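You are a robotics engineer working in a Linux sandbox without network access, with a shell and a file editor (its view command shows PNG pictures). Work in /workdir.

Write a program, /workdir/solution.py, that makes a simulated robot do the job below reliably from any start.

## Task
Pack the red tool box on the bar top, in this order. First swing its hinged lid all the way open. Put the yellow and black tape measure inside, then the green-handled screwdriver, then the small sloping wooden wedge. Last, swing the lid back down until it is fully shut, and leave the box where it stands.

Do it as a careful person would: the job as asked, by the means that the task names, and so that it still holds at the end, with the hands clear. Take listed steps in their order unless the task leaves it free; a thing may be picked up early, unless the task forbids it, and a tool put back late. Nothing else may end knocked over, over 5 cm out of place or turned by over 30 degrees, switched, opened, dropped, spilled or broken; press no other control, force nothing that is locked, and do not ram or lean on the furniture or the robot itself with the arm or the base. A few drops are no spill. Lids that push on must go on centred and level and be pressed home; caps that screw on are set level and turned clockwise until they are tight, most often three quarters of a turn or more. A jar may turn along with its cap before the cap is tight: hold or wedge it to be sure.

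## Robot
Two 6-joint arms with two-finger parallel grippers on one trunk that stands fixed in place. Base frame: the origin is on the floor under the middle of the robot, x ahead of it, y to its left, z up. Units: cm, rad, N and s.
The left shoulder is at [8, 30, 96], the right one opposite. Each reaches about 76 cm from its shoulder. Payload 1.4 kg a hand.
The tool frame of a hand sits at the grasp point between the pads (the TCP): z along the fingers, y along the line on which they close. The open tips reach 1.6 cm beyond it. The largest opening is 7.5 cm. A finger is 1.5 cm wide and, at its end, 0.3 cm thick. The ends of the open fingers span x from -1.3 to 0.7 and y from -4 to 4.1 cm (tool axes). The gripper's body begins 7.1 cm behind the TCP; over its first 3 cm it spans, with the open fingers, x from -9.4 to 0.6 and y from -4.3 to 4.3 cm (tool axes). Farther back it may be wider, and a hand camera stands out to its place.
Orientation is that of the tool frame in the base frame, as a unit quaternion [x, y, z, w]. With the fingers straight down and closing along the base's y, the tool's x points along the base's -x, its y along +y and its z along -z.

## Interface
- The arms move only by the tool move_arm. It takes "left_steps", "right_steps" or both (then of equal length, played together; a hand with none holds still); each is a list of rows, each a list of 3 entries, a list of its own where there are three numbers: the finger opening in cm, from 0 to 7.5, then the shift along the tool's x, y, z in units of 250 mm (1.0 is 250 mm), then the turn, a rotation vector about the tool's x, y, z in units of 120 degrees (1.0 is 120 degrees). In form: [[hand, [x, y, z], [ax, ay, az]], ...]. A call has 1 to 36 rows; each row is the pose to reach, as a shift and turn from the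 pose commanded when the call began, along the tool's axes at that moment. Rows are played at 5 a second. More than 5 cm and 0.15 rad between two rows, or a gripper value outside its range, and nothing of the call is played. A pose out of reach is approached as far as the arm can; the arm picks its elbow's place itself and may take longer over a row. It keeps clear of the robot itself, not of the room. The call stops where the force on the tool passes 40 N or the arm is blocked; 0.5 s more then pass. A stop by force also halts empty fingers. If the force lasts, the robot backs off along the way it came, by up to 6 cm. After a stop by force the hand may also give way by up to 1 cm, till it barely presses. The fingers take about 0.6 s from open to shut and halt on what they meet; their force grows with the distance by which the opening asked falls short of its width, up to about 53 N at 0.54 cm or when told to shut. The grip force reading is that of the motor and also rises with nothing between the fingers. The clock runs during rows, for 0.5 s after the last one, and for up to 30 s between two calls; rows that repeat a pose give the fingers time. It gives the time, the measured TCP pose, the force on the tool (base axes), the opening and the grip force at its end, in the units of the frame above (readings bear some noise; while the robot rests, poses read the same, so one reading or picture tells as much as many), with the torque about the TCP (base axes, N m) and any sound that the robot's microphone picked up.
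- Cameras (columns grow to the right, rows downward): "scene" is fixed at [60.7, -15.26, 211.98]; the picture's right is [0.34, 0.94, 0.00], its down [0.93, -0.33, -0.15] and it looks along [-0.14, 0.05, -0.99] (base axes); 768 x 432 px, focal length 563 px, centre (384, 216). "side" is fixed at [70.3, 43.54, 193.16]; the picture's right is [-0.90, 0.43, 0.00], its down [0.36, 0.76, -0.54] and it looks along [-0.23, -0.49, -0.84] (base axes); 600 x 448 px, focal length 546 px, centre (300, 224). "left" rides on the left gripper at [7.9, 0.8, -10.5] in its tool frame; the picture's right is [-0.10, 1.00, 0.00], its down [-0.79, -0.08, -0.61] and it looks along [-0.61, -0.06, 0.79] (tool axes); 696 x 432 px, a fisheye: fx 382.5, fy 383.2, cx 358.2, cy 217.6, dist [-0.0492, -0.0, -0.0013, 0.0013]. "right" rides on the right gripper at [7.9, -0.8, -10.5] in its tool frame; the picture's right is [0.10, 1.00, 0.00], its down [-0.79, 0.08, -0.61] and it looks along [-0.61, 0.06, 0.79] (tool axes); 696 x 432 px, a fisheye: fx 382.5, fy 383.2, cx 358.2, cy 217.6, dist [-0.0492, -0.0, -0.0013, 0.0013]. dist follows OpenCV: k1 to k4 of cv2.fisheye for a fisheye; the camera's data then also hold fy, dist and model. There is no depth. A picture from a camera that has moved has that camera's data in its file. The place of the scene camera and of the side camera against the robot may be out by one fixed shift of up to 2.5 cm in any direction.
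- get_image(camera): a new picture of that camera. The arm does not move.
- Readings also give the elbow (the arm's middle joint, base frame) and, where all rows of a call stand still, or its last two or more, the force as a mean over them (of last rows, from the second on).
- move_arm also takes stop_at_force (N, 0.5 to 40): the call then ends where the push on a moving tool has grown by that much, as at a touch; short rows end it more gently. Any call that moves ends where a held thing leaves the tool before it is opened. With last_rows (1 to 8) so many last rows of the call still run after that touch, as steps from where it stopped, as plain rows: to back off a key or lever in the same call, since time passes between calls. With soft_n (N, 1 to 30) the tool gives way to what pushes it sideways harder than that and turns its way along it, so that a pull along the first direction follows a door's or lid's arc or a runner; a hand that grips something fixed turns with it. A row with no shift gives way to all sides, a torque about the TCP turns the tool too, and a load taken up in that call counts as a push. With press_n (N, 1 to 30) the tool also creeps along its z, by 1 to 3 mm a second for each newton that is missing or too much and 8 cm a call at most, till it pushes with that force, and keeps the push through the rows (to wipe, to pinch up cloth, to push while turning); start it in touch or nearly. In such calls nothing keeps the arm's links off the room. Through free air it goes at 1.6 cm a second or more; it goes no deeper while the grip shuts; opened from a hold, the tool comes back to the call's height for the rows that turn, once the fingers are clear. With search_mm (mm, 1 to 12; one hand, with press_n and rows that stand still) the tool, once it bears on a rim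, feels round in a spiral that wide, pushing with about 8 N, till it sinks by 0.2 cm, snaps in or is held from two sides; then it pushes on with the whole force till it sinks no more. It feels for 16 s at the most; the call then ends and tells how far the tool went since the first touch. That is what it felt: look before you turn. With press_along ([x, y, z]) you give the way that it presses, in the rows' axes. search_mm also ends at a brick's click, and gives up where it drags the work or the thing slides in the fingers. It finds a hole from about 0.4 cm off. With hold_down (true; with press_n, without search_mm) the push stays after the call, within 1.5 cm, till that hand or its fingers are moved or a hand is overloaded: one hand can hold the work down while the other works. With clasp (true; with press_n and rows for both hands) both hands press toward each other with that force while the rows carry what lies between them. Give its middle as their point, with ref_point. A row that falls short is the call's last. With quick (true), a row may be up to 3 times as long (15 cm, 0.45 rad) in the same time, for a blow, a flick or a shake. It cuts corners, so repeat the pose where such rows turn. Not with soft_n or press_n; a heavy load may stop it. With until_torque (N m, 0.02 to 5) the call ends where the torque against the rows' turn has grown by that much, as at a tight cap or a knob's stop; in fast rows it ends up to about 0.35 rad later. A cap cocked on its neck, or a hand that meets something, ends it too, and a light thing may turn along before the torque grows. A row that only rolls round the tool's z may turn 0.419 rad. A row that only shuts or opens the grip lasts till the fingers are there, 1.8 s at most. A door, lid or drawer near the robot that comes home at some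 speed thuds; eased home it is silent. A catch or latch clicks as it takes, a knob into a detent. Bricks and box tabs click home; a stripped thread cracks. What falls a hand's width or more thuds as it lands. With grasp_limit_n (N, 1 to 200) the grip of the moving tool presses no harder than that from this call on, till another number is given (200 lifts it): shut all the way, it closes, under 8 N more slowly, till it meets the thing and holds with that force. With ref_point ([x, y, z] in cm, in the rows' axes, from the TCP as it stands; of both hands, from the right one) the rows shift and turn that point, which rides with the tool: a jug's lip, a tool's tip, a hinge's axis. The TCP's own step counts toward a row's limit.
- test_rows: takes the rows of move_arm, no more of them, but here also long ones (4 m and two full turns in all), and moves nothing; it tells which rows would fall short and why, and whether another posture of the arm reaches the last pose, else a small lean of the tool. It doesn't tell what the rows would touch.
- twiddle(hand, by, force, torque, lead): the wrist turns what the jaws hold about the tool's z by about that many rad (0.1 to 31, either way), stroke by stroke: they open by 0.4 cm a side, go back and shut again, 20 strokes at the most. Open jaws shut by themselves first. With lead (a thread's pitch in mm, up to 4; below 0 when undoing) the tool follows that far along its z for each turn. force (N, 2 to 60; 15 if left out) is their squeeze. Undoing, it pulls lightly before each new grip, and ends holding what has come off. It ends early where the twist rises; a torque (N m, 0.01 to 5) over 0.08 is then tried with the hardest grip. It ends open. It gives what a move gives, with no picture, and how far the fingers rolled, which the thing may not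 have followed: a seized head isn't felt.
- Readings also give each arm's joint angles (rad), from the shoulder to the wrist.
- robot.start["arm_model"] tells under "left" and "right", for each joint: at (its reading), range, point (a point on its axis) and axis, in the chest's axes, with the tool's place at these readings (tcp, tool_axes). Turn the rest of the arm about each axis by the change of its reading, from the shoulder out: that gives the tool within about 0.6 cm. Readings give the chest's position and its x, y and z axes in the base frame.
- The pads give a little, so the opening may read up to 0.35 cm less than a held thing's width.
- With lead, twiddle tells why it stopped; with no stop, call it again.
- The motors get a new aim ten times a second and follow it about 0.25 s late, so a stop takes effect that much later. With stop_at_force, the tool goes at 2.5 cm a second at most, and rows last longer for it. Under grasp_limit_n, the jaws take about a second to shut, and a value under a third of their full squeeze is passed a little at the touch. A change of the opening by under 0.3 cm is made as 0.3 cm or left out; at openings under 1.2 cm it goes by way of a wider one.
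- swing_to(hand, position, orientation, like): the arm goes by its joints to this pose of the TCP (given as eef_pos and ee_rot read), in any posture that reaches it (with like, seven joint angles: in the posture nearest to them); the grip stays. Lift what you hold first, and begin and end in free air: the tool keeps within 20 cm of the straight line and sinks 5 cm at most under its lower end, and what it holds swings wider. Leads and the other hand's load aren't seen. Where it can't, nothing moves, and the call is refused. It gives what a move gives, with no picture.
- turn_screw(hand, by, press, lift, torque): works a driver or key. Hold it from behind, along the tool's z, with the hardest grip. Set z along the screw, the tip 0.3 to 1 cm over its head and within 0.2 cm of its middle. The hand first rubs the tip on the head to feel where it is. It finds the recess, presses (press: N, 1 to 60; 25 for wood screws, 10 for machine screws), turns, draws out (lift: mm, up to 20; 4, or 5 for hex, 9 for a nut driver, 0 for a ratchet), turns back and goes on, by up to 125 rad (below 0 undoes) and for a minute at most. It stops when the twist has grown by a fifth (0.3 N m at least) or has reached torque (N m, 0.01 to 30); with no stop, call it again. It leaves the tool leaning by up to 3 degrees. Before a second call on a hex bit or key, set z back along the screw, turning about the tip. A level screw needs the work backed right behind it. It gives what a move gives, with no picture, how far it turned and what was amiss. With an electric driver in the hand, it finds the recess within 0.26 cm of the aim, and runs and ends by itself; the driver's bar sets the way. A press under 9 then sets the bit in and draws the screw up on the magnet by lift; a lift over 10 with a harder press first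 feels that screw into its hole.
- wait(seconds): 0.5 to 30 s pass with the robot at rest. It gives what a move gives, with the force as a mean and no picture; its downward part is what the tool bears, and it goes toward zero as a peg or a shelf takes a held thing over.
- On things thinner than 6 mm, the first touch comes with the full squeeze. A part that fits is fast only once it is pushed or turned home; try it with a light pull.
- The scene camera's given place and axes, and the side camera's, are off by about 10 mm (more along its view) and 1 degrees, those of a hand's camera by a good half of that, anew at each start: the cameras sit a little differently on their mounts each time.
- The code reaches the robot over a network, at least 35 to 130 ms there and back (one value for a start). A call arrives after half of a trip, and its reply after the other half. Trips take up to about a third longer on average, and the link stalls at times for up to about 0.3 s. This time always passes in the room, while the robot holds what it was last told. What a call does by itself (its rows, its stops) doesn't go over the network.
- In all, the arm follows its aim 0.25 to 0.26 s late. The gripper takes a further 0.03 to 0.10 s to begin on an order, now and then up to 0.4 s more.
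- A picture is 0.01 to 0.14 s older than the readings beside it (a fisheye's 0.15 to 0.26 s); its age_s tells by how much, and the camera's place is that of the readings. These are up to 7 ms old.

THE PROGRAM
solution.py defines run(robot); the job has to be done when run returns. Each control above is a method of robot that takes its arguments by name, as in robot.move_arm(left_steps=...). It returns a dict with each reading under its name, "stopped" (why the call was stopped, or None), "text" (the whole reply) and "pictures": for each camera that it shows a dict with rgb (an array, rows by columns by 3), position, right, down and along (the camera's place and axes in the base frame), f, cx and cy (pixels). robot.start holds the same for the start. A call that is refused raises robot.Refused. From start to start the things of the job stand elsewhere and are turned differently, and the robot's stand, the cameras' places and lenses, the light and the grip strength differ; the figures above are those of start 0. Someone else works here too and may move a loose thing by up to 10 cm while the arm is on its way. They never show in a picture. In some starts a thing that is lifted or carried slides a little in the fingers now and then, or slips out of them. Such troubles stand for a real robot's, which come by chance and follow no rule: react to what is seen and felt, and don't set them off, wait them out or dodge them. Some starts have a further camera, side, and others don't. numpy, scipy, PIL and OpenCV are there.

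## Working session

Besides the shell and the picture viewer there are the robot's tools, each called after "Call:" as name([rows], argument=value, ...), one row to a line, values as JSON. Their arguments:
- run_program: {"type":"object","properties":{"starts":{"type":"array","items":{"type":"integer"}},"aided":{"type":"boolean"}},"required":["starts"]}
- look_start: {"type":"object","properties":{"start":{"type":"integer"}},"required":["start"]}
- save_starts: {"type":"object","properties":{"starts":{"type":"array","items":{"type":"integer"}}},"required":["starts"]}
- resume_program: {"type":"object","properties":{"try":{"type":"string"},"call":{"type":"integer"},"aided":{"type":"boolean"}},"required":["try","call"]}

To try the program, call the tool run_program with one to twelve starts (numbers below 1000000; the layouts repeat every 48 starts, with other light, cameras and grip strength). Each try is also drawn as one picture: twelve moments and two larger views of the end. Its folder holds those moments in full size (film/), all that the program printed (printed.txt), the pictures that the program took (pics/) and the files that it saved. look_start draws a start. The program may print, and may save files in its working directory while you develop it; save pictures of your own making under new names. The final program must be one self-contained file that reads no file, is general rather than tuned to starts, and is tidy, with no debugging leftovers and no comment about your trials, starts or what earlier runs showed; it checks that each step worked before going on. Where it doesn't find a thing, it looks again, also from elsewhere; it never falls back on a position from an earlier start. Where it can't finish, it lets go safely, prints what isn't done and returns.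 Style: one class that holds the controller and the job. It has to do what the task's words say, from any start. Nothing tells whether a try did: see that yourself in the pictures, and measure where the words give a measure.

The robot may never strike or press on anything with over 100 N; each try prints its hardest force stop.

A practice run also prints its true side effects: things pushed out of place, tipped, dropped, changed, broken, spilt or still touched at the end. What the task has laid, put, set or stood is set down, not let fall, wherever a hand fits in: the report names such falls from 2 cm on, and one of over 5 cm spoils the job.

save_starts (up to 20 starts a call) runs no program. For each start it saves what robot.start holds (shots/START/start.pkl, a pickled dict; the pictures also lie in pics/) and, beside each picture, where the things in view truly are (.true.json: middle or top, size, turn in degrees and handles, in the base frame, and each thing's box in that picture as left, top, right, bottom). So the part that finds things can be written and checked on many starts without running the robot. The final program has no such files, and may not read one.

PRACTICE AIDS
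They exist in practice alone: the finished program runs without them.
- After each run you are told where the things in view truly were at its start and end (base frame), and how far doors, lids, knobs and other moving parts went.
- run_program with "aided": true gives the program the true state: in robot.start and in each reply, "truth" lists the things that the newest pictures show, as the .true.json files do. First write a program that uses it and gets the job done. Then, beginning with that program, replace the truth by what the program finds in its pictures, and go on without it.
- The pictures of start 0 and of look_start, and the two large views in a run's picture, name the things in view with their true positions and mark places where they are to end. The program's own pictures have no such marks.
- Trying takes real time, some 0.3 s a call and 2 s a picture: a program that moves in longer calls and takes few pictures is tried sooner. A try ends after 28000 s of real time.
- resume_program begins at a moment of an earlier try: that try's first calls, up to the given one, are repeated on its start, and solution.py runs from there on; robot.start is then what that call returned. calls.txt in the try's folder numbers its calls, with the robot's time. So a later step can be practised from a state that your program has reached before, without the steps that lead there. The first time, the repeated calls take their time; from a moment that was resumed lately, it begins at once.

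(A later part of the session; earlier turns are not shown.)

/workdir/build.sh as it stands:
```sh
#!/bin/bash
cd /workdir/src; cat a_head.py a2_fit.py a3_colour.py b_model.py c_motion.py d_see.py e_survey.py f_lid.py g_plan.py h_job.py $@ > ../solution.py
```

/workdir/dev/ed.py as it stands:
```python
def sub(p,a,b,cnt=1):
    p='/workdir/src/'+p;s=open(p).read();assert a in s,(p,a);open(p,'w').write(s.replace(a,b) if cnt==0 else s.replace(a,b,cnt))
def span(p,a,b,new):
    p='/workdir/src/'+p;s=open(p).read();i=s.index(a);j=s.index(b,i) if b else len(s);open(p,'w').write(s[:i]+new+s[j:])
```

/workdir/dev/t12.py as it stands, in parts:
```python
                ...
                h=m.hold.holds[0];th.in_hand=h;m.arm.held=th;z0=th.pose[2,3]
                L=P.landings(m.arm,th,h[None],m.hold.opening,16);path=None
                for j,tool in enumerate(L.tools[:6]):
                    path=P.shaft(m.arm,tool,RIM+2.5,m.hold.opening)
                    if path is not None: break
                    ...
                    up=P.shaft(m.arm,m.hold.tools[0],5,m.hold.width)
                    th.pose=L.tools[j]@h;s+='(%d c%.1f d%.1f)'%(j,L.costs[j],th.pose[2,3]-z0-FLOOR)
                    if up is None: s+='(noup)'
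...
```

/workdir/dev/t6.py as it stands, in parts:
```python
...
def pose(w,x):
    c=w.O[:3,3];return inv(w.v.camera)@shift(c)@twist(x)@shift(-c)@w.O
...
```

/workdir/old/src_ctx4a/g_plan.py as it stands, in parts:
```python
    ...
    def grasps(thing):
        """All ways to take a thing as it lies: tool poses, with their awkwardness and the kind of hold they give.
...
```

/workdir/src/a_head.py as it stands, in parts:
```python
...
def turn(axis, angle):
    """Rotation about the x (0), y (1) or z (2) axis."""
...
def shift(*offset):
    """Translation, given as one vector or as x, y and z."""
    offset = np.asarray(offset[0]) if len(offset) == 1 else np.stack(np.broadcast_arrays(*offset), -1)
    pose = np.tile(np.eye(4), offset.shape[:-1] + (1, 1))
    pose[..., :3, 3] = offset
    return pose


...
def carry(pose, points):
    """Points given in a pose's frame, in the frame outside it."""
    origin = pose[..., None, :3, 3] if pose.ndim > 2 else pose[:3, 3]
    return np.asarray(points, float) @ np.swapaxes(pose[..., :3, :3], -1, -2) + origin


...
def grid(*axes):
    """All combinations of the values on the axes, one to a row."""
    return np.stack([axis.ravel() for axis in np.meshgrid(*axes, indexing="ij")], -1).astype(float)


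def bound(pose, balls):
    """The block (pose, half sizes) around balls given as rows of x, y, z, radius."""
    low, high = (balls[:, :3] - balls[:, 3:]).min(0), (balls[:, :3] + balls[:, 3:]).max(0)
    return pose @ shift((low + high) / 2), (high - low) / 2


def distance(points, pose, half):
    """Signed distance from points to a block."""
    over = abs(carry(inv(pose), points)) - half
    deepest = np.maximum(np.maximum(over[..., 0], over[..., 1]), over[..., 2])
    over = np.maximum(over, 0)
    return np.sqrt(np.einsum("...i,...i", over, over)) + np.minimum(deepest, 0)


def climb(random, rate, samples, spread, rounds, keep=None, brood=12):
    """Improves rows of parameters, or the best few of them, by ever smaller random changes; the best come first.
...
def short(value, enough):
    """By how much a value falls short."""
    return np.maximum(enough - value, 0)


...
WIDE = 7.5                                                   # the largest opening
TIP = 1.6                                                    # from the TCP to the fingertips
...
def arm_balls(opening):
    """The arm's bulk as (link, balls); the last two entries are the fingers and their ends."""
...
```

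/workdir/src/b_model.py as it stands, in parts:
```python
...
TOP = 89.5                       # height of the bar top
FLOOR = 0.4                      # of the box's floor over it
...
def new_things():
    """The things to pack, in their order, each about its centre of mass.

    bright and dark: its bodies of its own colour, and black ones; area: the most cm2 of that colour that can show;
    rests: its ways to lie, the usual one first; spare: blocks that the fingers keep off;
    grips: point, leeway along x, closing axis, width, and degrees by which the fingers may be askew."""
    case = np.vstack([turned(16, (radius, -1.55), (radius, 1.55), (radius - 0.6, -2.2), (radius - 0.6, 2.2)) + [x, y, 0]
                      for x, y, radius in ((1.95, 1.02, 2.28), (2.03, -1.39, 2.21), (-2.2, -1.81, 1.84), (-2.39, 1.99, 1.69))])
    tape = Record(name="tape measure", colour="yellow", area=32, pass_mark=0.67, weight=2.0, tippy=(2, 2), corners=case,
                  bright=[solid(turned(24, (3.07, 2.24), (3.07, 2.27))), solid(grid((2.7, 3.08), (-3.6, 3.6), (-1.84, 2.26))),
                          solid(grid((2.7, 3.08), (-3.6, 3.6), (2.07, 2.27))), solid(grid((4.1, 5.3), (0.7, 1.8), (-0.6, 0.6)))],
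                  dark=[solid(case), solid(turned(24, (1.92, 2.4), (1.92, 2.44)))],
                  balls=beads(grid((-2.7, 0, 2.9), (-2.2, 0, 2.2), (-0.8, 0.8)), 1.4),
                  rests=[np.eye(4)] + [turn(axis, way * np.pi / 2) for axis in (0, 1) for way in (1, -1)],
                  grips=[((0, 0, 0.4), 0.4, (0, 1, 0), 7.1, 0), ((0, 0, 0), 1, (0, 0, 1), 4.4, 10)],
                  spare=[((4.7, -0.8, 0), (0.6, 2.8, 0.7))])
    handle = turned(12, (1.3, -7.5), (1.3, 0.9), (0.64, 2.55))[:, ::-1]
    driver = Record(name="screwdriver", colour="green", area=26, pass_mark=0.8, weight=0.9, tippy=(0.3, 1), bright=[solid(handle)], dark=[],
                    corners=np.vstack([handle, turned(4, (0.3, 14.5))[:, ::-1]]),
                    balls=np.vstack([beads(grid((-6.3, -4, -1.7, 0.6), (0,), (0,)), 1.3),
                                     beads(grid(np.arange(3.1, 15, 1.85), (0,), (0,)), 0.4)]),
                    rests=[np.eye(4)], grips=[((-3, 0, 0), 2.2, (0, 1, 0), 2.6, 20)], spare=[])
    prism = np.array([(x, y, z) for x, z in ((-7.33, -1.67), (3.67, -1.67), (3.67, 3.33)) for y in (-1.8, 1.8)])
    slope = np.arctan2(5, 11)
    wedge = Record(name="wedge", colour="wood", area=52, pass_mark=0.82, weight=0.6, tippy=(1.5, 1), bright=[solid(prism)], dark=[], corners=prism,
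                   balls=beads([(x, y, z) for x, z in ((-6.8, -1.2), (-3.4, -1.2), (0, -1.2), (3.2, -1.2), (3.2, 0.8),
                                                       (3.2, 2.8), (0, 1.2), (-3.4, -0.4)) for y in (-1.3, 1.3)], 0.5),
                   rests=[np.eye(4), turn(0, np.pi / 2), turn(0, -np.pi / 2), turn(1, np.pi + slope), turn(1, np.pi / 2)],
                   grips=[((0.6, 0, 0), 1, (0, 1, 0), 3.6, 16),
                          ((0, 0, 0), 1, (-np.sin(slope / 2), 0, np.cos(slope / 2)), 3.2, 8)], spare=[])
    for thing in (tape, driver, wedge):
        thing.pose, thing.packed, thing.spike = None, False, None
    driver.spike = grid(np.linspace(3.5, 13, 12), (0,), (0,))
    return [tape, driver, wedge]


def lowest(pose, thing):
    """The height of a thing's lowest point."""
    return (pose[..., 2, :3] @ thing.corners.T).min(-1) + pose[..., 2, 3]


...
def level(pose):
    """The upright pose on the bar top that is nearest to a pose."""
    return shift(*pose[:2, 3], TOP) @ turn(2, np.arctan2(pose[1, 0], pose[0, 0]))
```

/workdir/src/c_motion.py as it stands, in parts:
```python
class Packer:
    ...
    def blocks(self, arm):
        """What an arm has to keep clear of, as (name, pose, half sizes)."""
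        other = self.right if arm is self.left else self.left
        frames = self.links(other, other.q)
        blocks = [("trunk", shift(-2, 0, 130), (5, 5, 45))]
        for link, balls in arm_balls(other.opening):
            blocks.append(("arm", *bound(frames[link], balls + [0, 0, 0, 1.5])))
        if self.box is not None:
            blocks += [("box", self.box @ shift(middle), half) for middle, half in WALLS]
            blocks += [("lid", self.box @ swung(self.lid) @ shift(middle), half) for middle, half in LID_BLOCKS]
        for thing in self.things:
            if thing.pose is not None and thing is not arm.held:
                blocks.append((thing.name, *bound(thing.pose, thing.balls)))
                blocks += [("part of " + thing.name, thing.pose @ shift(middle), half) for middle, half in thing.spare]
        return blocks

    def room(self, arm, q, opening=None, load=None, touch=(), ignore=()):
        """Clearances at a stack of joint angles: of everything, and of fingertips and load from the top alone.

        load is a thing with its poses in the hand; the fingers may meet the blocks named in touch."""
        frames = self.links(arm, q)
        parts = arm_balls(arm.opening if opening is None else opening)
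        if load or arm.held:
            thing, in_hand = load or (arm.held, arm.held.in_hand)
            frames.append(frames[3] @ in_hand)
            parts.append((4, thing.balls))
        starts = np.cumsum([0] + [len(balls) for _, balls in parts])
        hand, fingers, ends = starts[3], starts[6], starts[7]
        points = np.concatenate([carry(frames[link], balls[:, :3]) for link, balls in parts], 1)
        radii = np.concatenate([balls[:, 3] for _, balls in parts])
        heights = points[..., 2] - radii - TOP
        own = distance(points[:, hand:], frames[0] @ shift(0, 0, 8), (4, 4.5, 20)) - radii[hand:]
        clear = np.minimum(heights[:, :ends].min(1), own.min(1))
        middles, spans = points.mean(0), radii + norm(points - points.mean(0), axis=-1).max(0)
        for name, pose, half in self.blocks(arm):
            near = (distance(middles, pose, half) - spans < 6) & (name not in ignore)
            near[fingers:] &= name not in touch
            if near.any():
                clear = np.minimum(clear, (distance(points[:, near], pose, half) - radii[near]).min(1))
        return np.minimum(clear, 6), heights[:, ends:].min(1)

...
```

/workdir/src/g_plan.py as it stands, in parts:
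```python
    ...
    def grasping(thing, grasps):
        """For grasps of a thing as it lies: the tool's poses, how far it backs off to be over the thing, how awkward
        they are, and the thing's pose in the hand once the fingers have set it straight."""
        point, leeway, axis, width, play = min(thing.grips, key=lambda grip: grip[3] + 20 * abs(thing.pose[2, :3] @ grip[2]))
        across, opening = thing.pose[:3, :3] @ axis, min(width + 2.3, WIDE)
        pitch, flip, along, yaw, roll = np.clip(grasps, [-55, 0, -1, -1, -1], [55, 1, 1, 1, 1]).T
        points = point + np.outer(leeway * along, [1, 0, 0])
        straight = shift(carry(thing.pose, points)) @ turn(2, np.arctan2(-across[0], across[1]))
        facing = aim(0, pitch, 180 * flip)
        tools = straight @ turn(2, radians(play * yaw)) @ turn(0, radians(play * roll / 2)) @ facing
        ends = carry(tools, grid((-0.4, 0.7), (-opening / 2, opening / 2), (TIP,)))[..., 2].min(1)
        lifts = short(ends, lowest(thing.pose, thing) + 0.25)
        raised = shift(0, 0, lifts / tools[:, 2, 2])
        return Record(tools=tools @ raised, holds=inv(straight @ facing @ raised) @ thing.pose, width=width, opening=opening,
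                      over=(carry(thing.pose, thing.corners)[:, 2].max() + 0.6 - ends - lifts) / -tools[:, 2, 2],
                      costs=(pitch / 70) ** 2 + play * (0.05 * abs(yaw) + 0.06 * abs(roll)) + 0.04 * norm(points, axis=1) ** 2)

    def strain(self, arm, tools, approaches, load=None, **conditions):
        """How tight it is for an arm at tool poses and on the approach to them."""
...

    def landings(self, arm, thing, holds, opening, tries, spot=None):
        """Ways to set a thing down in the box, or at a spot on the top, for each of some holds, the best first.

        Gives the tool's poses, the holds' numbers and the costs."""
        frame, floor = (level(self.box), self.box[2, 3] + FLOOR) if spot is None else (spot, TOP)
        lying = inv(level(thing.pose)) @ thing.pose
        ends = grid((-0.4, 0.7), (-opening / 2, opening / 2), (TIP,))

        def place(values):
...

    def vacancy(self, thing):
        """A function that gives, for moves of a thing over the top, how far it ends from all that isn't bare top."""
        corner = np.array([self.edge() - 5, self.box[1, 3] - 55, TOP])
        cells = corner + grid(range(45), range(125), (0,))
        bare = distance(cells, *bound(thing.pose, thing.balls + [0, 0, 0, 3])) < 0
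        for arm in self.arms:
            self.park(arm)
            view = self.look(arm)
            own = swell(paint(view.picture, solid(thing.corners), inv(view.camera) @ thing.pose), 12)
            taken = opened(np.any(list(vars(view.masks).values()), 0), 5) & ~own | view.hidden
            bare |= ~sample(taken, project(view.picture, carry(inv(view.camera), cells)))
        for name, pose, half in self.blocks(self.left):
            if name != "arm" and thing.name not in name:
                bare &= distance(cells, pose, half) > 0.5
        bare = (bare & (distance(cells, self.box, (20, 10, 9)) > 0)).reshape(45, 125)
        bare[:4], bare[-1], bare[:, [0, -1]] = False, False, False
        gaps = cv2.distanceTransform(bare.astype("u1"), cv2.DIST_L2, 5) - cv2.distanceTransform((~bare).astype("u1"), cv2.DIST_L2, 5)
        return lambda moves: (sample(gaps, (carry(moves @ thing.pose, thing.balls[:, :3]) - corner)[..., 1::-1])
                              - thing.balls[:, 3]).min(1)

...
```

```bash
cd /workdir/dev; python - <<'EOF'
from ed import *
sub('b_model.py','spare=[((4.7, -0.8, 0), (0.6, 2.8, 0.7))])','blocks=[((0.1, 0, 0), (4.1, 3.6, 2.2))], spare=[((4.7, -0.8, 0), (0.6, 2.8, 0.7))])')
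sub('b_model.py','grips=[((-3, 0, 0), 2.2, (0, 1, 0), 2.6, 20)], spare=[])','''grips=[((-2.7, 0, 0), 2.5, (0, 1, 0), 2.6, 20)],
                    blocks=[((-2.5, 0, 0), (5, 1.3, 1.3)), ((8.5, 0, 0), (6, 0.3, 0.3))], spare=[])''')
sub('b_model.py','3.2, 8)], spare=[])','''3.2, 8)],
                   blocks=[((0.9, 0, 0.8), (2.8, 1.8, 2.5)), ((-4.6, 0, -0.5), (2.8, 1.8, 1.2))], spare=[])''')
sub('b_model.py','spare: blocks that the fingers keep off;','blocks: its bulk; spare: blocks that the fingers keep off;')
sub('c_motion.py','''                blocks.append((thing.name, *bound(thing.pose, thing.balls)))
                blocks += [("part of " + thing.name, thing.pose @ shift(middle), half) for middle, half in thing.spare]''','''                for name, parts in ((thing.name, thing.blocks), ("part of " + thing.name, thing.spare)):
                    blocks += [("packed" if thing.packed else name, thing.pose @ shift(middle), half) for middle, half in parts]''')
sub('c_motion.py','''                clear = np.minimum(clear, (distance(points[:, near], pose, half) - radii[near]).min(1))''','''                gaps = (distance(points[:, near], pose, half) - radii[near]).min(1)
                clear = np.minimum(clear, 1 + 2 * gaps if name == "packed" else gaps)''')
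sub('g_plan.py',' + 0.04 * norm(points, axis=1) ** 2)',' + 0.3 * along ** 2)')
sub('g_plan.py','width=width, opening=opening,\n','width=width, opening=opening,\n                      parting=min(width + 1.3, WIDE),\n')
span('g_plan.py','    def landings','    def vacancy','''    def landings(self, arm, thing, holds, opening, tries, spot=None, extra=None, loyalty=0.0):
        """Ways to set a thing down in the box, or at a spot on the top, so many for each of some holds, the best first.

        extra gives further costs for the thing's poses; loyalty keeps the ways apart, each near where it began."""
        frame, floor = (level(self.box), self.box[2, 3] + FLOOR) if spot is None else (spot, TOP)
        lying = inv(level(thing.pose)) @ thing.pose
        ends = grid((-0.4, 0.7), (-opening / 2, opening / 2), (TIP,))

        def place(values):
            x, y, yaw, tilt_x, tilt_y, lift, number = values.T[:7]
            poses = frame @ shift(x, y, 0) @ turn(2, yaw) @ turn(0, tilt_x) @ turn(1, tilt_y) @ lying
            tools = poses @ inv(holds)[number.astype(int)]
            raised = shift(0, 0, floor + short(-lift, 0) - np.minimum(lowest(poses, thing), carry(tools, ends)[..., 2].min(1)))
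            return raised @ poses, raised @ tools

        def rate(values):
            poses, tools = place(values)
            drops = short(lying[2, 3] - lowest(lying, thing) + floor, poses[:, 2, 3])
            costs = (drops + 2 * short(1.2, drops) + 10 * short(3, drops) + norm(values[:, 3:5] * thing.tippy, axis=1)
                     + 8 * (opening == WIDE) * abs(tools[:, 2, 1]))
            if spot is None:
                costs += 10 * short([18, 8.4], abs(carry(inv(self.box) @ poses, thing.balls[:, :3])[..., :2]).max(1)).sum(1)
            else:
                costs += norm(values[:, :3] * [1, 1, 10], axis=1)
            return costs + self.strain(arm, tools, shift(0, 0, 3) @ tools, (thing, holds[values[:, 6].astype(int)]),
                                       opening=opening, ignore=("arm", thing.name, "part of " + thing.name))

        def full_rate(values):
            return (rate(values) + loyalty * norm(values[:, :2] - values[:, 7:], axis=1)
                    + (extra(place(values)[0]) if extra else 0))

        span = np.array([16, 7, np.pi, 0.4, 0.4, 1, 0]) if spot is None else np.array([1, 1, 0.1, 0.3, 0.3, 0.5, 0])
        samples = self.random.uniform(-span, span, (len(holds), 250 * tries, 7))
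        samples[..., 6] = np.arange(len(holds))[:, None]
        best = np.argsort(rate(samples.reshape(-1, 7)).reshape(len(holds), -1))[:, :tries, None]
        samples = np.take_along_axis(samples, best, 1).reshape(-1, 7)
        values = climb(self.random, full_rate, np.c_[samples, samples[:, :2]],
                       np.r_[np.minimum(span, [2, 1.5, 0.3, 0.15, 0.15, 0.6, 0]), 0, 0], 20, brood=10)[0]
        poses, tools = place(values)
        return Record(poses=poses, tools=tools, numbers=values[:, 6].astype(int), costs=rate(values))

    def stowing(self, arm, thing):
        """A function that gives, for grasps, the cost of setting a thing down in the box with them."""
        hold, table = self.grasping(thing, PLAIN_GRASPS), np.full(len(PLAIN_GRASPS), 99.0)
        landings = self.landings(arm, thing, hold.holds, hold.parting, 5)
        np.minimum.at(table, landings.numbers, landings.costs)
        return lambda grasps: np.where(grasps[:, 1], *[np.interp(grasps[:, 0], PLAIN_GRASPS[::2, 0], table[flip::2]) for flip in (1, 0)])

    def foresight(self, thing):
        """A function that gives, for poses of a thing in the box, what it then costs to set down the later things."""
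        pools = []
        for later in self.things[[other.name for other in self.things].index(thing.name) + 1:]:
            later, balls, costs = Record(**{**vars(later), "pose": shift(0, 0, TOP)}), [], []
            hold = self.grasping(later, PLAIN_GRASPS[abs(PLAIN_GRASPS[:, 0]) > 10])
            hand = np.vstack([part for _, part in arm_balls(hold.parting)[4:]])
            for arm in self.arms:
                found = self.landings(arm, later, hold.holds, hold.parting, 6, loyalty=0.5)
                balls.append(np.concatenate([carry(found.tools, hand[:, :3]), carry(found.poses, later.balls[:, :3])], 1))
                costs.append(found.costs)
            best = np.argsort(np.concatenate(costs))[:50]
            pools.append((np.concatenate(balls)[best], np.r_[hand[:, 3], later.balls[:, 3]], np.concatenate(costs)[best]))

        def rate(poses):
            total = 0
            for points, radii, costs in pools:
                gaps = np.min([distance(points.reshape(-1, 3), poses @ shift(middle), half) for middle, half in thing.blocks], 0)
                costs = costs + 3 * short((gaps.reshape(len(poses), len(costs), -1) - radii).min(2), 0.6)
                total -= np.log(np.exp(-1.5 * costs).sum(1) + 1e-30) / 1.5
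            return total

        return rate

''')
sub('b_model.py','CUBE =','PLAIN_GRASPS = grid(range(-55, 56, 11), (0, 1), (0,), (0,), (0,))\nCUBE =')
sub('c_motion.py','''            if thing.pose is not None and thing is not arm.held:''','''            if thing.pose is not None and thing is not arm.held:''')
EOF
python - <<'EOF'
s=open('t12.py').read()
s=s.replace("L=P.landings(m.arm,th,h[None],m.hold.opening,16)","L=P.landings(m.arm,th,h[None],m.hold.parting,24,extra=P.foresight(th))").replace("RIM+2.5,m.hold.opening","RIM+2.5,m.hold.parting").replace("th.pose=L.tools[j]@h;s+='(%d c%.1f d%.1f)'%(j,L.costs[j],th.pose[2,3]-z0-FLOOR)","th.pose=L.tools[j]@h;th.packed=True;s+='(%d c%.1f d%.1f @%.0f,%.0f)'%(j,L.costs[j],th.pose[2,3]-z0-FLOOR,*(inv(P.box)@th.pose)[:2,3])")
open('t12.py','w').write(s)
EOF
export OMP_NUM_THREADS=1; time (timeout 570 python t12.py '[0,4,14,22,20,8,26,32,40]' > o0.txt 2>&1 & timeout 570 python t12.py '[1,3,5,13,15,17,27,41,42]' > o1.txt 2>&1; wait); sort -n o0.txt o1.txt
```

```text
 0 [53.  -6.3] | lD2.1(0 c2.5 d0.6 @11,0) 21s | rD0.6(0 c0.7 d0.4 @-0,-5) 13s | rD0.2(0 c0.0 d0.0 @0,2) 6s
 1 [63.   1.8] | lP8.3 lD1.9(0 c1.6 d0.5 @-1,-1) 18s | rD6.9(0 c2.8 d1.2 @-8,-5) 20s | rS7.2 rD1.9(0 c2.0 d0.7 @-9,4) 13s
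 3 [ 68.  -10.9] | lS4.4 rD1.6(0 c1.1 d0.3 @-0,-3) 14s | rD6.4(0 c3.3 d1.4 @-7,5) 12s | lS6.8 rD3.1(0 c1.9 d0.5 @-12,-4) 13s
 4 [63.   0.9] | lD2.3(0 c3.3 d0.7 @4,0) 12s | rD2.0(0 c1.4 d0.4 @2,-6) 9s | lD3.0(0 c2.0 d0.7 @-6,0) 5s
 5 [63.  -0.2] | lD3.1(0 c3.0 d1.2 @-3,-3) 15s | rD3.7(0 c4.4 d1.8 @-10,-1) 11s | rD7.6(0 c3.8 d1.5 @3,5) 10s
 8 [58.  -2.3] | lD1.9(0 c3.8 d1.2 @8,-2) 14s | rD1.3(0 c0.5 d0.2 @0,5) 9s | rD0.5(0 c0.1 d0.0 @-2,-1) 6s
13 [63.   4.1] | lD1.4(0 c2.5 d0.7 @5,1) 12s | rD2.7(0 c2.4 d1.1 @-8,2) 9s | lD2.3(0 c2.4 d0.9 @-2,-5) 5s
14 [68.  -9.9] | lS5.0 rD1.6(0 c1.3 d0.3 @-0,-3) 15s | rD3.6(0 c2.5 d1.2 @-3,4) 12s | rS4.5 rD1.5(0 c1.3 d0.3 @-12,-4) 12s
15 [68.  -4.8] | lP8.4 lP8.3 lP8.0 lP8.0 18s | rD1.8(0 c1.2 d0.7 @3,-4) 8s | rD3.1(0 c1.5 d0.8 @-1,1) 5s
17 [64.6  2. ] | lD2.8(0 c2.3 d0.6 @-2,-1) 11s | rD6.8(0 c5.3 d2.1 @-3,5) 10s | lD7.3(0 c4.1 d0.7 @-14,-4) 8s
20 [58.  -8.1] | lD3.9(0 c3.4 d0.8 @-5,-3) 12s | rD1.1(0 c1.1 d0.0 @3,6) 12s | rD0.8(0 c0.2 d0.1 @5,1) 6s
22 [63. -2.] | lP7.4 lD3.5(0 c5.3 d1.4 @4,0) 18s | rD2.4(0 c1.5 d0.3 @-3,-6) 9s | rD1.6(0 c0.9 d0.2 @-5,4) 5s
26 [68.  -8.2] | lS6.2 rD2.1(0 c5.3 d1.7 @-13,-3) 14s | rD38.7(0 c1.1 d0.1 @1,6) 9s | rD2.0(0 c1.2 d0.8 @-1,1) 5s
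27 [63.  -3.9] | lP7.6 lD4.5(0 c5.3 d1.2 @0,-2) 16s | rD2.9(0 c2.5 d1.1 @-11,5) 11s | rS4.6 rD2.2(0 c1.5 d0.3 @-10,-4) 19s
32 [58.  14.1] | lD0.2(0 c1.5 d0.9 @11,-2) 14s | rS3.7 lD0.4(0 c0.2 d0.0 @2,4) 16s | lD0.4(0 c0.1 d0.0 @-2,-2) 6s
40 [63.  17.8] | lD0.6(0 c0.8 d0.4 @6,-2) 13s | rS7.7 lD1.3(0 c0.4 d0.0 @2,5) 14s | lD0.9(0 c0.5 d0.1 @-4,-3) 5s
41 [63.  15.2] | lD1.0(0 c1.3 d0.5 @8,0) 13s | rS3.3 lD0.8(0 c0.7 d0.3 @3,-5) 17s | lD0.6(0 c0.1 d0.0 @-1,2) 5s
42 [63.  19.5] | lP8.0 lD0.6(0 c0.6 d0.3 @6,-3) 17s | lD2.7(0 c0.3 d0.0 @-4,-3) 9s | lD0.5(0 c0.4 d0.0 @-2,3) 6s
real	5m26.306s
user	9m59.977s
sys	0m10.115s
```

```bash
cd /workdir && ls -la src dev && wc -l src/*.py && cat src/a_head.py
```

```text
dev:
total 88940
drwxr-xr-x 2 agent agent     4096 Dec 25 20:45 .
drwxr-xr-x 9 agent agent     4096 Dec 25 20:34 ..
-rw-r--r-- 1 agent agent     2243 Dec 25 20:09 a.txt
-rw-r--r-- 1 agent agent 80028969 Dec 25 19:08 boxfit.pkl
-rw-r--r-- 1 agent agent   147838 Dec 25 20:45 c.jpg
-rw-r--r-- 1 agent agent   212947 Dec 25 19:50 c_screw.jpg
-rw-r--r-- 1 agent agent   293386 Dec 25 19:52 c_tape.jpg
-rw-r--r-- 1 agent agent   219435 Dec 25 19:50 c_wedge.jpg
-rw-r--r-- 1 agent agent     9571 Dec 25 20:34 cal.pkl
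-rw-r--r-- 1 agent agent     9334 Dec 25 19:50 cal1.0.pkl
-rw-r--r-- 1 agent agent     9334 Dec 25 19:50 cal1.015.pkl
-rw-r--r-- 1 agent agent     9334 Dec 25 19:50 cal1.03.pkl
-rw-r--r-- 1 agent agent     4738 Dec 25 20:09 cal_0.pkl
-rw-r--r-- 1 agent agent     4738 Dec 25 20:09 cal_1.pkl
-rw-r--r-- 1 agent agent     2091 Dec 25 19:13 calib1.py
-rw-r--r-- 1 agent agent     2198 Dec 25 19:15 calib2.py
-rw-r--r-- 1 agent agent      316 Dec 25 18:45 common.py
-rw-r--r-- 1 agent agent     1158 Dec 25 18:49 e1.py
-rw-r--r-- 1 agent agent      946 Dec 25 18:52 e2.py
-rw-r--r-- 1 agent agent     2244 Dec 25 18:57 e3.py
-rw-r--r-- 1 agent agent     1112 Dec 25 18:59 e4.py
-rw-r--r-- 1 agent agent     1980 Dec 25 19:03 e5.py
-rw-r--r-- 1 agent agent      406 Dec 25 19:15 e6.py
-rw-r--r-- 1 agent agent      578 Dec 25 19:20 e7.py
-rw-r--r-- 1 agent agent      293 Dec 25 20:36 ed.py
-rw-r--r-- 1 agent agent      841 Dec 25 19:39 env.py
-rw-r--r-- 1 agent agent     3491 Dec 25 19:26 f0.txt
-rw-r--r-- 1 agent agent     3492 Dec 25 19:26 f1.txt
-rw-r--r-- 1 agent agent  2405504 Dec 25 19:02 fd_left.npy
-rw-r--r-- 1 agent agent  2405504 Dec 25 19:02 fd_right.npy
-rw-r--r-- 1 agent agent     1382 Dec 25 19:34 fing.py
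-rw-r--r-- 1 agent agent     4408 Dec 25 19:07 fitbox.py
-rw-r--r-- 1 agent agent     7216 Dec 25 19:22 geo.py
-rw-r--r-- 1 agent agent     2168 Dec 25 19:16 gview.py
-rw-r--r-- 1 agent agent      710 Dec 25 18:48 kin0.py
-rw-r--r-- 1 agent agent      532 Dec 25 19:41 l3.py
-rw-r--r-- 1 agent agent      418 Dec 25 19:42 l4.py
-rw-r--r-- 1 agent agent     6195 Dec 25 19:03 lib0.py
-rw-r--r-- 1 agent agent      801 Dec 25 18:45 list.py
-rw-r--r-- 1 agent agent      724 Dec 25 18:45 list2.py
-rw-r--r-- 1 agent agent   698426 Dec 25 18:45 m_scene0.jpg
-rw-r--r-- 1 agent agent   683116 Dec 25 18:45 m_scene1.jpg
-rw-r--r-- 1 agent agent   695861 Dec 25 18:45 m_scene2.jpg
-rw-r--r-- 1 agent agent   736309 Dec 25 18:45 m_scene3.jpg
-rw-r--r-- 1 agent agent   574205 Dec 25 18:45 m_side0.jpg
-rw-r--r-- 1 agent agent   568240 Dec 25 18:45 m_side1.jpg
-rw-r--r-- 1 agent agent   550109 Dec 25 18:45 m_side2.jpg
-rw-r--r-- 1 agent agent   516287 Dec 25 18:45 m_side3.jpg
-rw-r--r-- 1 agent agent      616 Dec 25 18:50 mos.py
-rw-r--r-- 1 agent agent      998 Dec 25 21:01 o0.txt
-rw-r--r-- 1 agent agent     1026 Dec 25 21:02 o1.txt
-rw-r--r-- 1 agent agent     1437 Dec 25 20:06 off.py
-rw-r--r-- 1 agent agent      640 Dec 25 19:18 pk.py
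-rw-r--r-- 1 agent agent      858 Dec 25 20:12 rl.py
-rw-r--r-- 1 agent agent      736 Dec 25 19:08 showres.py
-rw-r--r-- 1 agent agent      372 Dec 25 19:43 t1.py
-rw-r--r-- 1 agent agent     1555 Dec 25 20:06 t10.py
-rw-r--r-- 1 agent agent     1009 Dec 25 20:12 t11.py
-rw-r--r-- 1 agent agent     2024 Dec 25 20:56 t12.py
-rw-r--r-- 1 agent agent      736 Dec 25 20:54 t13.py
-rw-r--r-- 1 agent agent      357 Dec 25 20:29 t14.py
-rw-r--r-- 1 agent agent      836 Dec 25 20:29 t15.py
-rw-r--r-- 1 agent agent     1107 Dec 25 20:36 t16.py
-rw-r--r-- 1 agent agent      814 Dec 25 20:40 t17.py
-rw-r--r-- 1 agent agent      686 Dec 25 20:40 t18.py
-rw-r--r-- 1 agent agent     1249 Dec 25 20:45 t19.py
-rw-r--r-- 1 agent agent     1402 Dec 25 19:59 t2.py
-rw-r--r-- 1 agent agent      842 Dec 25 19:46 t3.py
-rw-r--r-- 1 agent agent     1129 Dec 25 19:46 t4.py
-rw-r--r-- 1 agent agent      287 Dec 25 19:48 t5.py
-rw-r--r-- 1 agent agent     3550 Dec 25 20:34 t6.py
-rw-r--r-- 1 agent agent     1016 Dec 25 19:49 t7.py
-rw-r--r-- 1 agent agent     2024 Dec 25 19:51 t8.py
-rw-r--r-- 1 agent agent      365 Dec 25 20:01 t9.py
-rw-r--r-- 1 agent agent     1784 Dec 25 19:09 tips.py
-rw-r--r-- 1 agent agent     5088 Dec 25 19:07 vis0.py

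src:
total 124
drwxr-xr-x 2 agent agent  4096 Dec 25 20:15 .
drwxr-xr-x 9 agent agent  4096 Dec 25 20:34 ..
-rw-r--r-- 1 agent agent  5793 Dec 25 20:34 a2_fit.py
-rw-r--r-- 1 agent agent   918 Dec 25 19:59 a3_colour.py
-rw-r--r-- 1 agent agent 11859 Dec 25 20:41 a_head.py
-rw-r--r-- 1 agent agent  6252 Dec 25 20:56 b_model.py
-rw-r--r-- 1 agent agent 15326 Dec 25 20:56 c_motion.py
-rw-r--r-- 1 agent agent 13703 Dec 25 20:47 d_see.py
-rw-r--r-- 1 agent agent  4924 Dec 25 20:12 e_survey.py
-rw-r--r-- 1 agent agent  6762 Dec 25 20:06 f_lid.py
-rw-r--r-- 1 agent agent 14566 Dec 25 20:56 g_plan.py
-rw-r--r-- 1 agent agent  6685 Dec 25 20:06 h_job.py
-rw-r--r-- 1 agent agent  2623 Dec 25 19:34 x_collect.py
-rw-r--r-- 1 agent agent  6076 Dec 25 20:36 z_debug.py
  100 src/a2_fit.py
   14 src/a3_colour.py
  249 src/a_head.py
   99 src/b_model.py
  272 src/c_motion.py
  215 src/d_see.py
   98 src/e_survey.py
  136 src/f_lid.py
  218 src/g_plan.py
  134 src/h_job.py
   40 src/x_collect.py
  133 src/z_debug.py
 1708 total
"""Packs the tool box: opens the lid, puts in tape measure, screwdriver and wedge, shuts the lid.

Lengths are in cm.  Poses are 4 x 4 matrices in the base frame; most helpers also take stacks of them.
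The box frame has its origin under the middle of the box, x along the hinge and y toward the lid's lip.
"""
from types import SimpleNamespace as Record

import cv2
import numpy as np
from numpy import radians
from numpy.linalg import inv, norm
from scipy.optimize import least_squares
from scipy.spatial import ConvexHull
from scipy.spatial.transform import Rotation

# ---------------------------------------------------------------- geometry


def turn(axis, angle):
    """Rotation about the x (0), y (1) or z (2) axis."""
    angle = np.asarray(angle, float)
    pose = np.tile(np.eye(4), angle.shape + (1, 1))
    i, j = (axis + 1) % 3, (axis + 2) % 3
    pose[..., i, i] = pose[..., j, j] = np.cos(angle)
    pose[..., j, i] = np.sin(angle)
    pose[..., i, j] = -np.sin(angle)
    return pose


def shift(*offset):
    """Translation, given as one vector or as x, y and z."""
    offset = np.asarray(offset[0]) if len(offset) == 1 else np.stack(np.broadcast_arrays(*offset), -1)
    pose = np.tile(np.eye(4), offset.shape[:-1] + (1, 1))
    pose[..., :3, 3] = offset
    return pose


def twist(vector):
    """Pose from a shift and a rotation vector."""
    vector = np.asarray(vector, float)
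    pose = shift(vector[..., :3])
    pose[..., :3, :3] = Rotation.from_rotvec(vector[..., 3:6]).as_matrix()
    return pose


def untwist(pose):
    return np.concatenate([pose[..., :3, 3], Rotation.from_matrix(pose[..., :3, :3]).as_rotvec()], -1)


def aim(heading, tilt, roll=0):
    """Tool orientation: fingers tilted from straight down toward a heading, then rolled (degrees)."""
    return turn(2, radians(heading)) @ turn(1, np.pi - radians(tilt)) @ turn(2, radians(roll))


def carry(pose, points):
    """Points given in a pose's frame, in the frame outside it."""
    origin = pose[..., None, :3, 3] if pose.ndim > 2 else pose[:3, 3]
    return np.asarray(points, float) @ np.swapaxes(pose[..., :3, :3], -1, -2) + origin


def between(first, last, count):
    """Poses evenly along the straight way from one pose to another, without the first."""
    return first @ twist(np.linspace(0, 1, count + 1)[1:, None] * untwist(inv(first) @ last))


def unit(vector):
    return vector / (norm(vector, axis=-1, keepdims=True) + 1e-12)


def grid(*axes):
    """All combinations of the values on the axes, one to a row."""
    return np.stack([axis.ravel() for axis in np.meshgrid(*axes, indexing="ij")], -1).astype(float)


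def bound(pose, balls):
    """The block (pose, half sizes) around balls given as rows of x, y, z, radius."""
    low, high = (balls[:, :3] - balls[:, 3:]).min(0), (balls[:, :3] + balls[:, 3:]).max(0)
    return pose @ shift((low + high) / 2), (high - low) / 2


def distance(points, pose, half):
    """Signed distance from points to a block."""
    over = abs(carry(inv(pose), points)) - half
    deepest = np.maximum(np.maximum(over[..., 0], over[..., 1]), over[..., 2])
    over = np.maximum(over, 0)
    return np.sqrt(np.einsum("...i,...i", over, over)) + np.minimum(deepest, 0)


def climb(random, rate, samples, spread, rounds, keep=None, brood=12):
    """Improves rows of parameters, or the best few of them, by ever smaller random changes; the best come first.

    rate gives the costs of rows, and spread is the size of the first changes.  Returns the rows and their costs."""
    costs = rate(samples)
    order = np.argsort(costs)[:keep]
    values, costs, strides = samples[order], costs[order], 0 * samples[order]
    for size in np.geomspace(1, 0.1, rounds):
        boldness, momentum = random.uniform(0, 1.4, (2, brood, len(values), 1))
        tries = values + size * boldness * spread * random.normal(size=(brood, *values.shape)) + momentum * strides
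        rated = rate(tries.reshape(-1, values.shape[1])).reshape(brood, -1)
        strides = (tries[rated.argmin(0), np.arange(len(values))] - values) * (rated.min(0) < costs)[:, None]
        values, costs = values + strides, np.minimum(costs, rated.min(0))
    return values[np.argsort(costs)], np.sort(costs)


def short(value, enough):
    """By how much a value falls short."""
    return np.maximum(enough - value, 0)


# ---------------------------------------------------------------- the arms

LOWEST = np.array([-2.583, -1.536, 0.035, -1.536, 0.035, -2.059])
HIGHEST = np.array([3.019, 2.059, 3.054, 1.536, 3.107, 2.059])
FREE_LOW = LOWEST + [0.05, 0.05, 0.47, 0.05, 0.2, 0.05]      # short of a stretched elbow or a folded wrist
FREE_HIGH = HIGHEST - [0.05, 0.05, 0.1, 0.05, 0.2, 0.05]
FRICTION = np.array([4, 10, 5, 6, 6, 5]) * 1e-3              # rad by which each joint trails its command
STIFFNESS = np.array([80, 80, 80, 10, 10, 10]) * 100         # N cm per rad
MOST_BIAS = np.array([0.03, 0.05, 0.05, 0.14, 0.14, 0.06])   # rad that a command may add against sag
WIDE = 7.5                                                   # the largest opening
TIP = 1.6                                                    # from the TCP to the fingertips


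def chain(side, q):
    """Frames of upper arm, forearm, wrist and tool; side is 1 for the right arm and -1 for the left."""
    upper = shift(6, -30 * side, 96) @ turn(2, side * q[..., 0]) @ shift(2, 0, 0) @ turn(1, q[..., 1])
    fore = upper @ shift(0, 0, 26.4) @ turn(1, q[..., 2] - np.pi / 2)
    wrist = fore @ shift(24.5, 0, 6) @ turn(1, q[..., 3])
    flange = wrist @ shift(7.4, 0, 0) @ turn(2, side * (np.pi / 2 - q[..., 4])) @ turn(0, side * q[..., 5])
    return upper, fore, wrist, flange @ (shift(16.63, 0, -4.4) @ turn(1, np.pi / 2))


def unchain(side, tool):
    """Joint angles that give a tool pose; the farther it is out of reach, the more the elbow overstretches."""
    centre = tool[..., :3, 3] - 16.63 * tool[..., :3, 2] - 4.4 * tool[..., :3, 0] - [6, -30 * side, 96]
    yaw = np.arctan2(centre[..., 1], centre[..., 0])
    flange = turn(2, -yaw) @ tool @ turn(1, -np.pi / 2)
    swing = np.arcsin(np.clip(flange[..., 1, 0], -1, 1))
    pitch = np.arctan2(-flange[..., 2, 0], flange[..., 0, 0])
    rest = turn(2, -swing) @ turn(1, -pitch) @ flange
    out = np.hypot(centre[..., 0], centre[..., 1]) - 2 - 7.4 * np.cos(pitch)
    up = centre[..., 2] + 7.4 * np.sin(pitch)
    upper, fore = 26.4, np.hypot(24.5, 6)
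    cosine = (out ** 2 + up ** 2 - upper ** 2 - fore ** 2) / (2 * upper * fore)
    bend = np.arccos(np.clip(cosine, -1, 1))
    shoulder = np.arctan2(out, up) - np.arctan2(fore * np.sin(bend), upper + fore * np.cos(bend))
    elbow = bend + np.arctan2(6, 24.5)
    return np.stack([side * yaw, shoulder, elbow - np.maximum(cosine - 1, 0), pitch - shoulder - elbow + np.pi / 2,
                     np.pi / 2 - side * swing, side * np.arctan2(rest[..., 2, 1], rest[..., 1, 1])], -1)


def arm_balls(opening):
    """The arm's bulk as (link, balls); the last two entries are the fingers and their ends."""
    def pair(*balls):
        return [[x, way * (opening / 2 + y), z, radius] for x, y, z, radius in balls for way in (1, -1)]

    parts = [(0, [[0, 0, z, 4] for z in (12, 19, 26.4)]),
             (1, [[x, 0, 6, 3.4] for x in (4, 9, 14, 19, 24.5)]),
             (2, [[3, 0, 3, 3.2], [7.4, 0, 6.3, 4]]),
             (3, [[-4.4, 0, z, 3.2] for z in (-11, -15, -19)]),
             (3, [[8.8, 0, -11.7, 2]] + [[x, 0, -12, 1] for x in (0.5, 3, 5.5)]),
             (3, [[x, y, -8.3, 1.5] for x in (-0.7, -4.4, -8.1) for y in (-3.3, 0, 3.3)]),
             (3, pair((-0.5, 0.6, -4, 1.1), (-0.6, 0.9, -6, 1.2), (-3.2, 0.7, -4.3, 1.2), (-5.8, 0.9, -5.8, 1.1),
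                      (-8.4, 0.9, -6.6, 1))),
             (3, pair((0.35, 0.15, 1.25, 0.35), (-0.4, 0.15, 1.25, 0.35), (-0.2, 0.2, -0.3, 0.8), (-0.7, 0.4, -2, 1.1)))]
    return [(link, np.array(balls, float)) for link, balls in parts]


# ---------------------------------------------------------------- pictures


def camera_pose(picture):
    axes = np.array([picture["right"], picture["down"], picture["along"]], float).T
    return twist(np.r_[picture["position"], Rotation.from_matrix(axes).as_rotvec()])


def fisheye(picture, angle):
    """Distance from the picture's middle, in focal lengths, of a ray at this angle from the axis."""
    return angle * (1 + sum(k * angle ** (2 * i + 2) for i, k in enumerate(picture["dist"])))


def rays(picture, pixels):
    """Directions, in the camera's frame, in which pixels look."""
    flat = (np.asarray(pixels) + 0.5 - [picture["cx"], picture["cy"]]) / [picture["f"], picture.get("fy", picture["f"])]
    radius = norm(flat, axis=-1, keepdims=True)
    angle = np.arctan(radius)
    if picture.get("model") == "fisheye":
        table = np.linspace(0, 1.6, 400)
        angle = np.interp(radius, fisheye(picture, table), table)
    return np.concatenate([unit(flat) * np.sin(angle), np.cos(angle)], -1)


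def project(picture, points):
    """Pixels at which points in the camera's frame appear."""
    angle = np.minimum(np.arctan2(norm(points[..., :2], axis=-1, keepdims=True), points[..., 2:]), 1.5)
    radius = fisheye(picture, angle) if picture.get("model") == "fisheye" else np.tan(angle)
    return (unit(points[..., :2]) * radius * [picture["f"], picture.get("fy", picture["f"])]
            + [picture["cx"] - 0.5, picture["cy"] - 0.5])


def solid(points):
    """The convex body around points: its corners, faces, and edges with the two faces that meet there."""
    hull = ConvexHull(points, qhull_options="QJ Pp")
    edges = np.array([(face, other, *np.delete(hull.simplices[face], k))
                      for face, others in enumerate(hull.neighbors) for k, other in enumerate(others) if face < other])
    return Record(corners=hull.points, faces=hull.equations, planes=np.unique(hull.equations.round(3), axis=0),
                  sides=edges[:, :2], edges=hull.points[edges[:, 2:]])


def rim(body, pose):
    """The edges of a body's silhouette, in its own frame, when it has this pose in a camera's frame."""
    facing = body.faces @ inv(pose)[:, 3] > 0
    return body.edges[facing[body.sides[:, 0]] != facing[body.sides[:, 1]]]


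def paint(picture, body, pose, margin=0):
    """The mask that a body with this pose in the camera's frame covers, with so many more pixels on each side."""
    mask = np.zeros(np.add(picture["rgb"].shape[:2], 2 * margin), "u1")
    middle = project(picture, carry(pose, body.corners.mean(0)))
    for first, last in carry(pose, rim(body, pose)):
        fan = np.vstack([project(picture, np.linspace(first, last, 2 + int(norm(last - first) / 2))), middle]) + margin
        cv2.fillPoly(mask, [(np.clip(fan, -4000, 4000) * 16).astype("i4")], 1, shift=4)
    return mask > 0


def sample(image, pixels):
    """An image's values at pixels; beyond its border, those on the border."""
    pixels = np.clip(pixels.round(), 0, np.array(image.shape[::-1]) - 1).astype(int)
    return image[pixels[..., 1], pixels[..., 0]]


def nearness(body, poses, directions):
    """One over the distance at which rays meet a body, for a stack of its poses in the camera's frame; else 0."""
    planes = body.planes @ inv(poses)
    slopes, front = -planes[..., :3] / planes[..., 3:], planes[..., 3:] > 0
    directions = np.c_[directions, np.ones(len(directions))].T.astype("f4")
    entries = (np.concatenate([slopes * front, ~front], -1).astype("f4") @ directions).min(-2)
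    exits = (np.concatenate([slopes * ~front, 0 * front], -1).astype("f4") @ directions).max(-2)
    return entries * (entries > exits)


def swell(mask, pixels):
    return cv2.distanceTransform((~mask).astype("u1"), cv2.DIST_L2, 5) < pixels + 0.5


def opened(mask, pixels):
    """A mask without its specks and thin lines."""
    return cv2.morphologyEx(mask.astype("u1"), cv2.MORPH_OPEN, np.ones((pixels, pixels))) > 0
```

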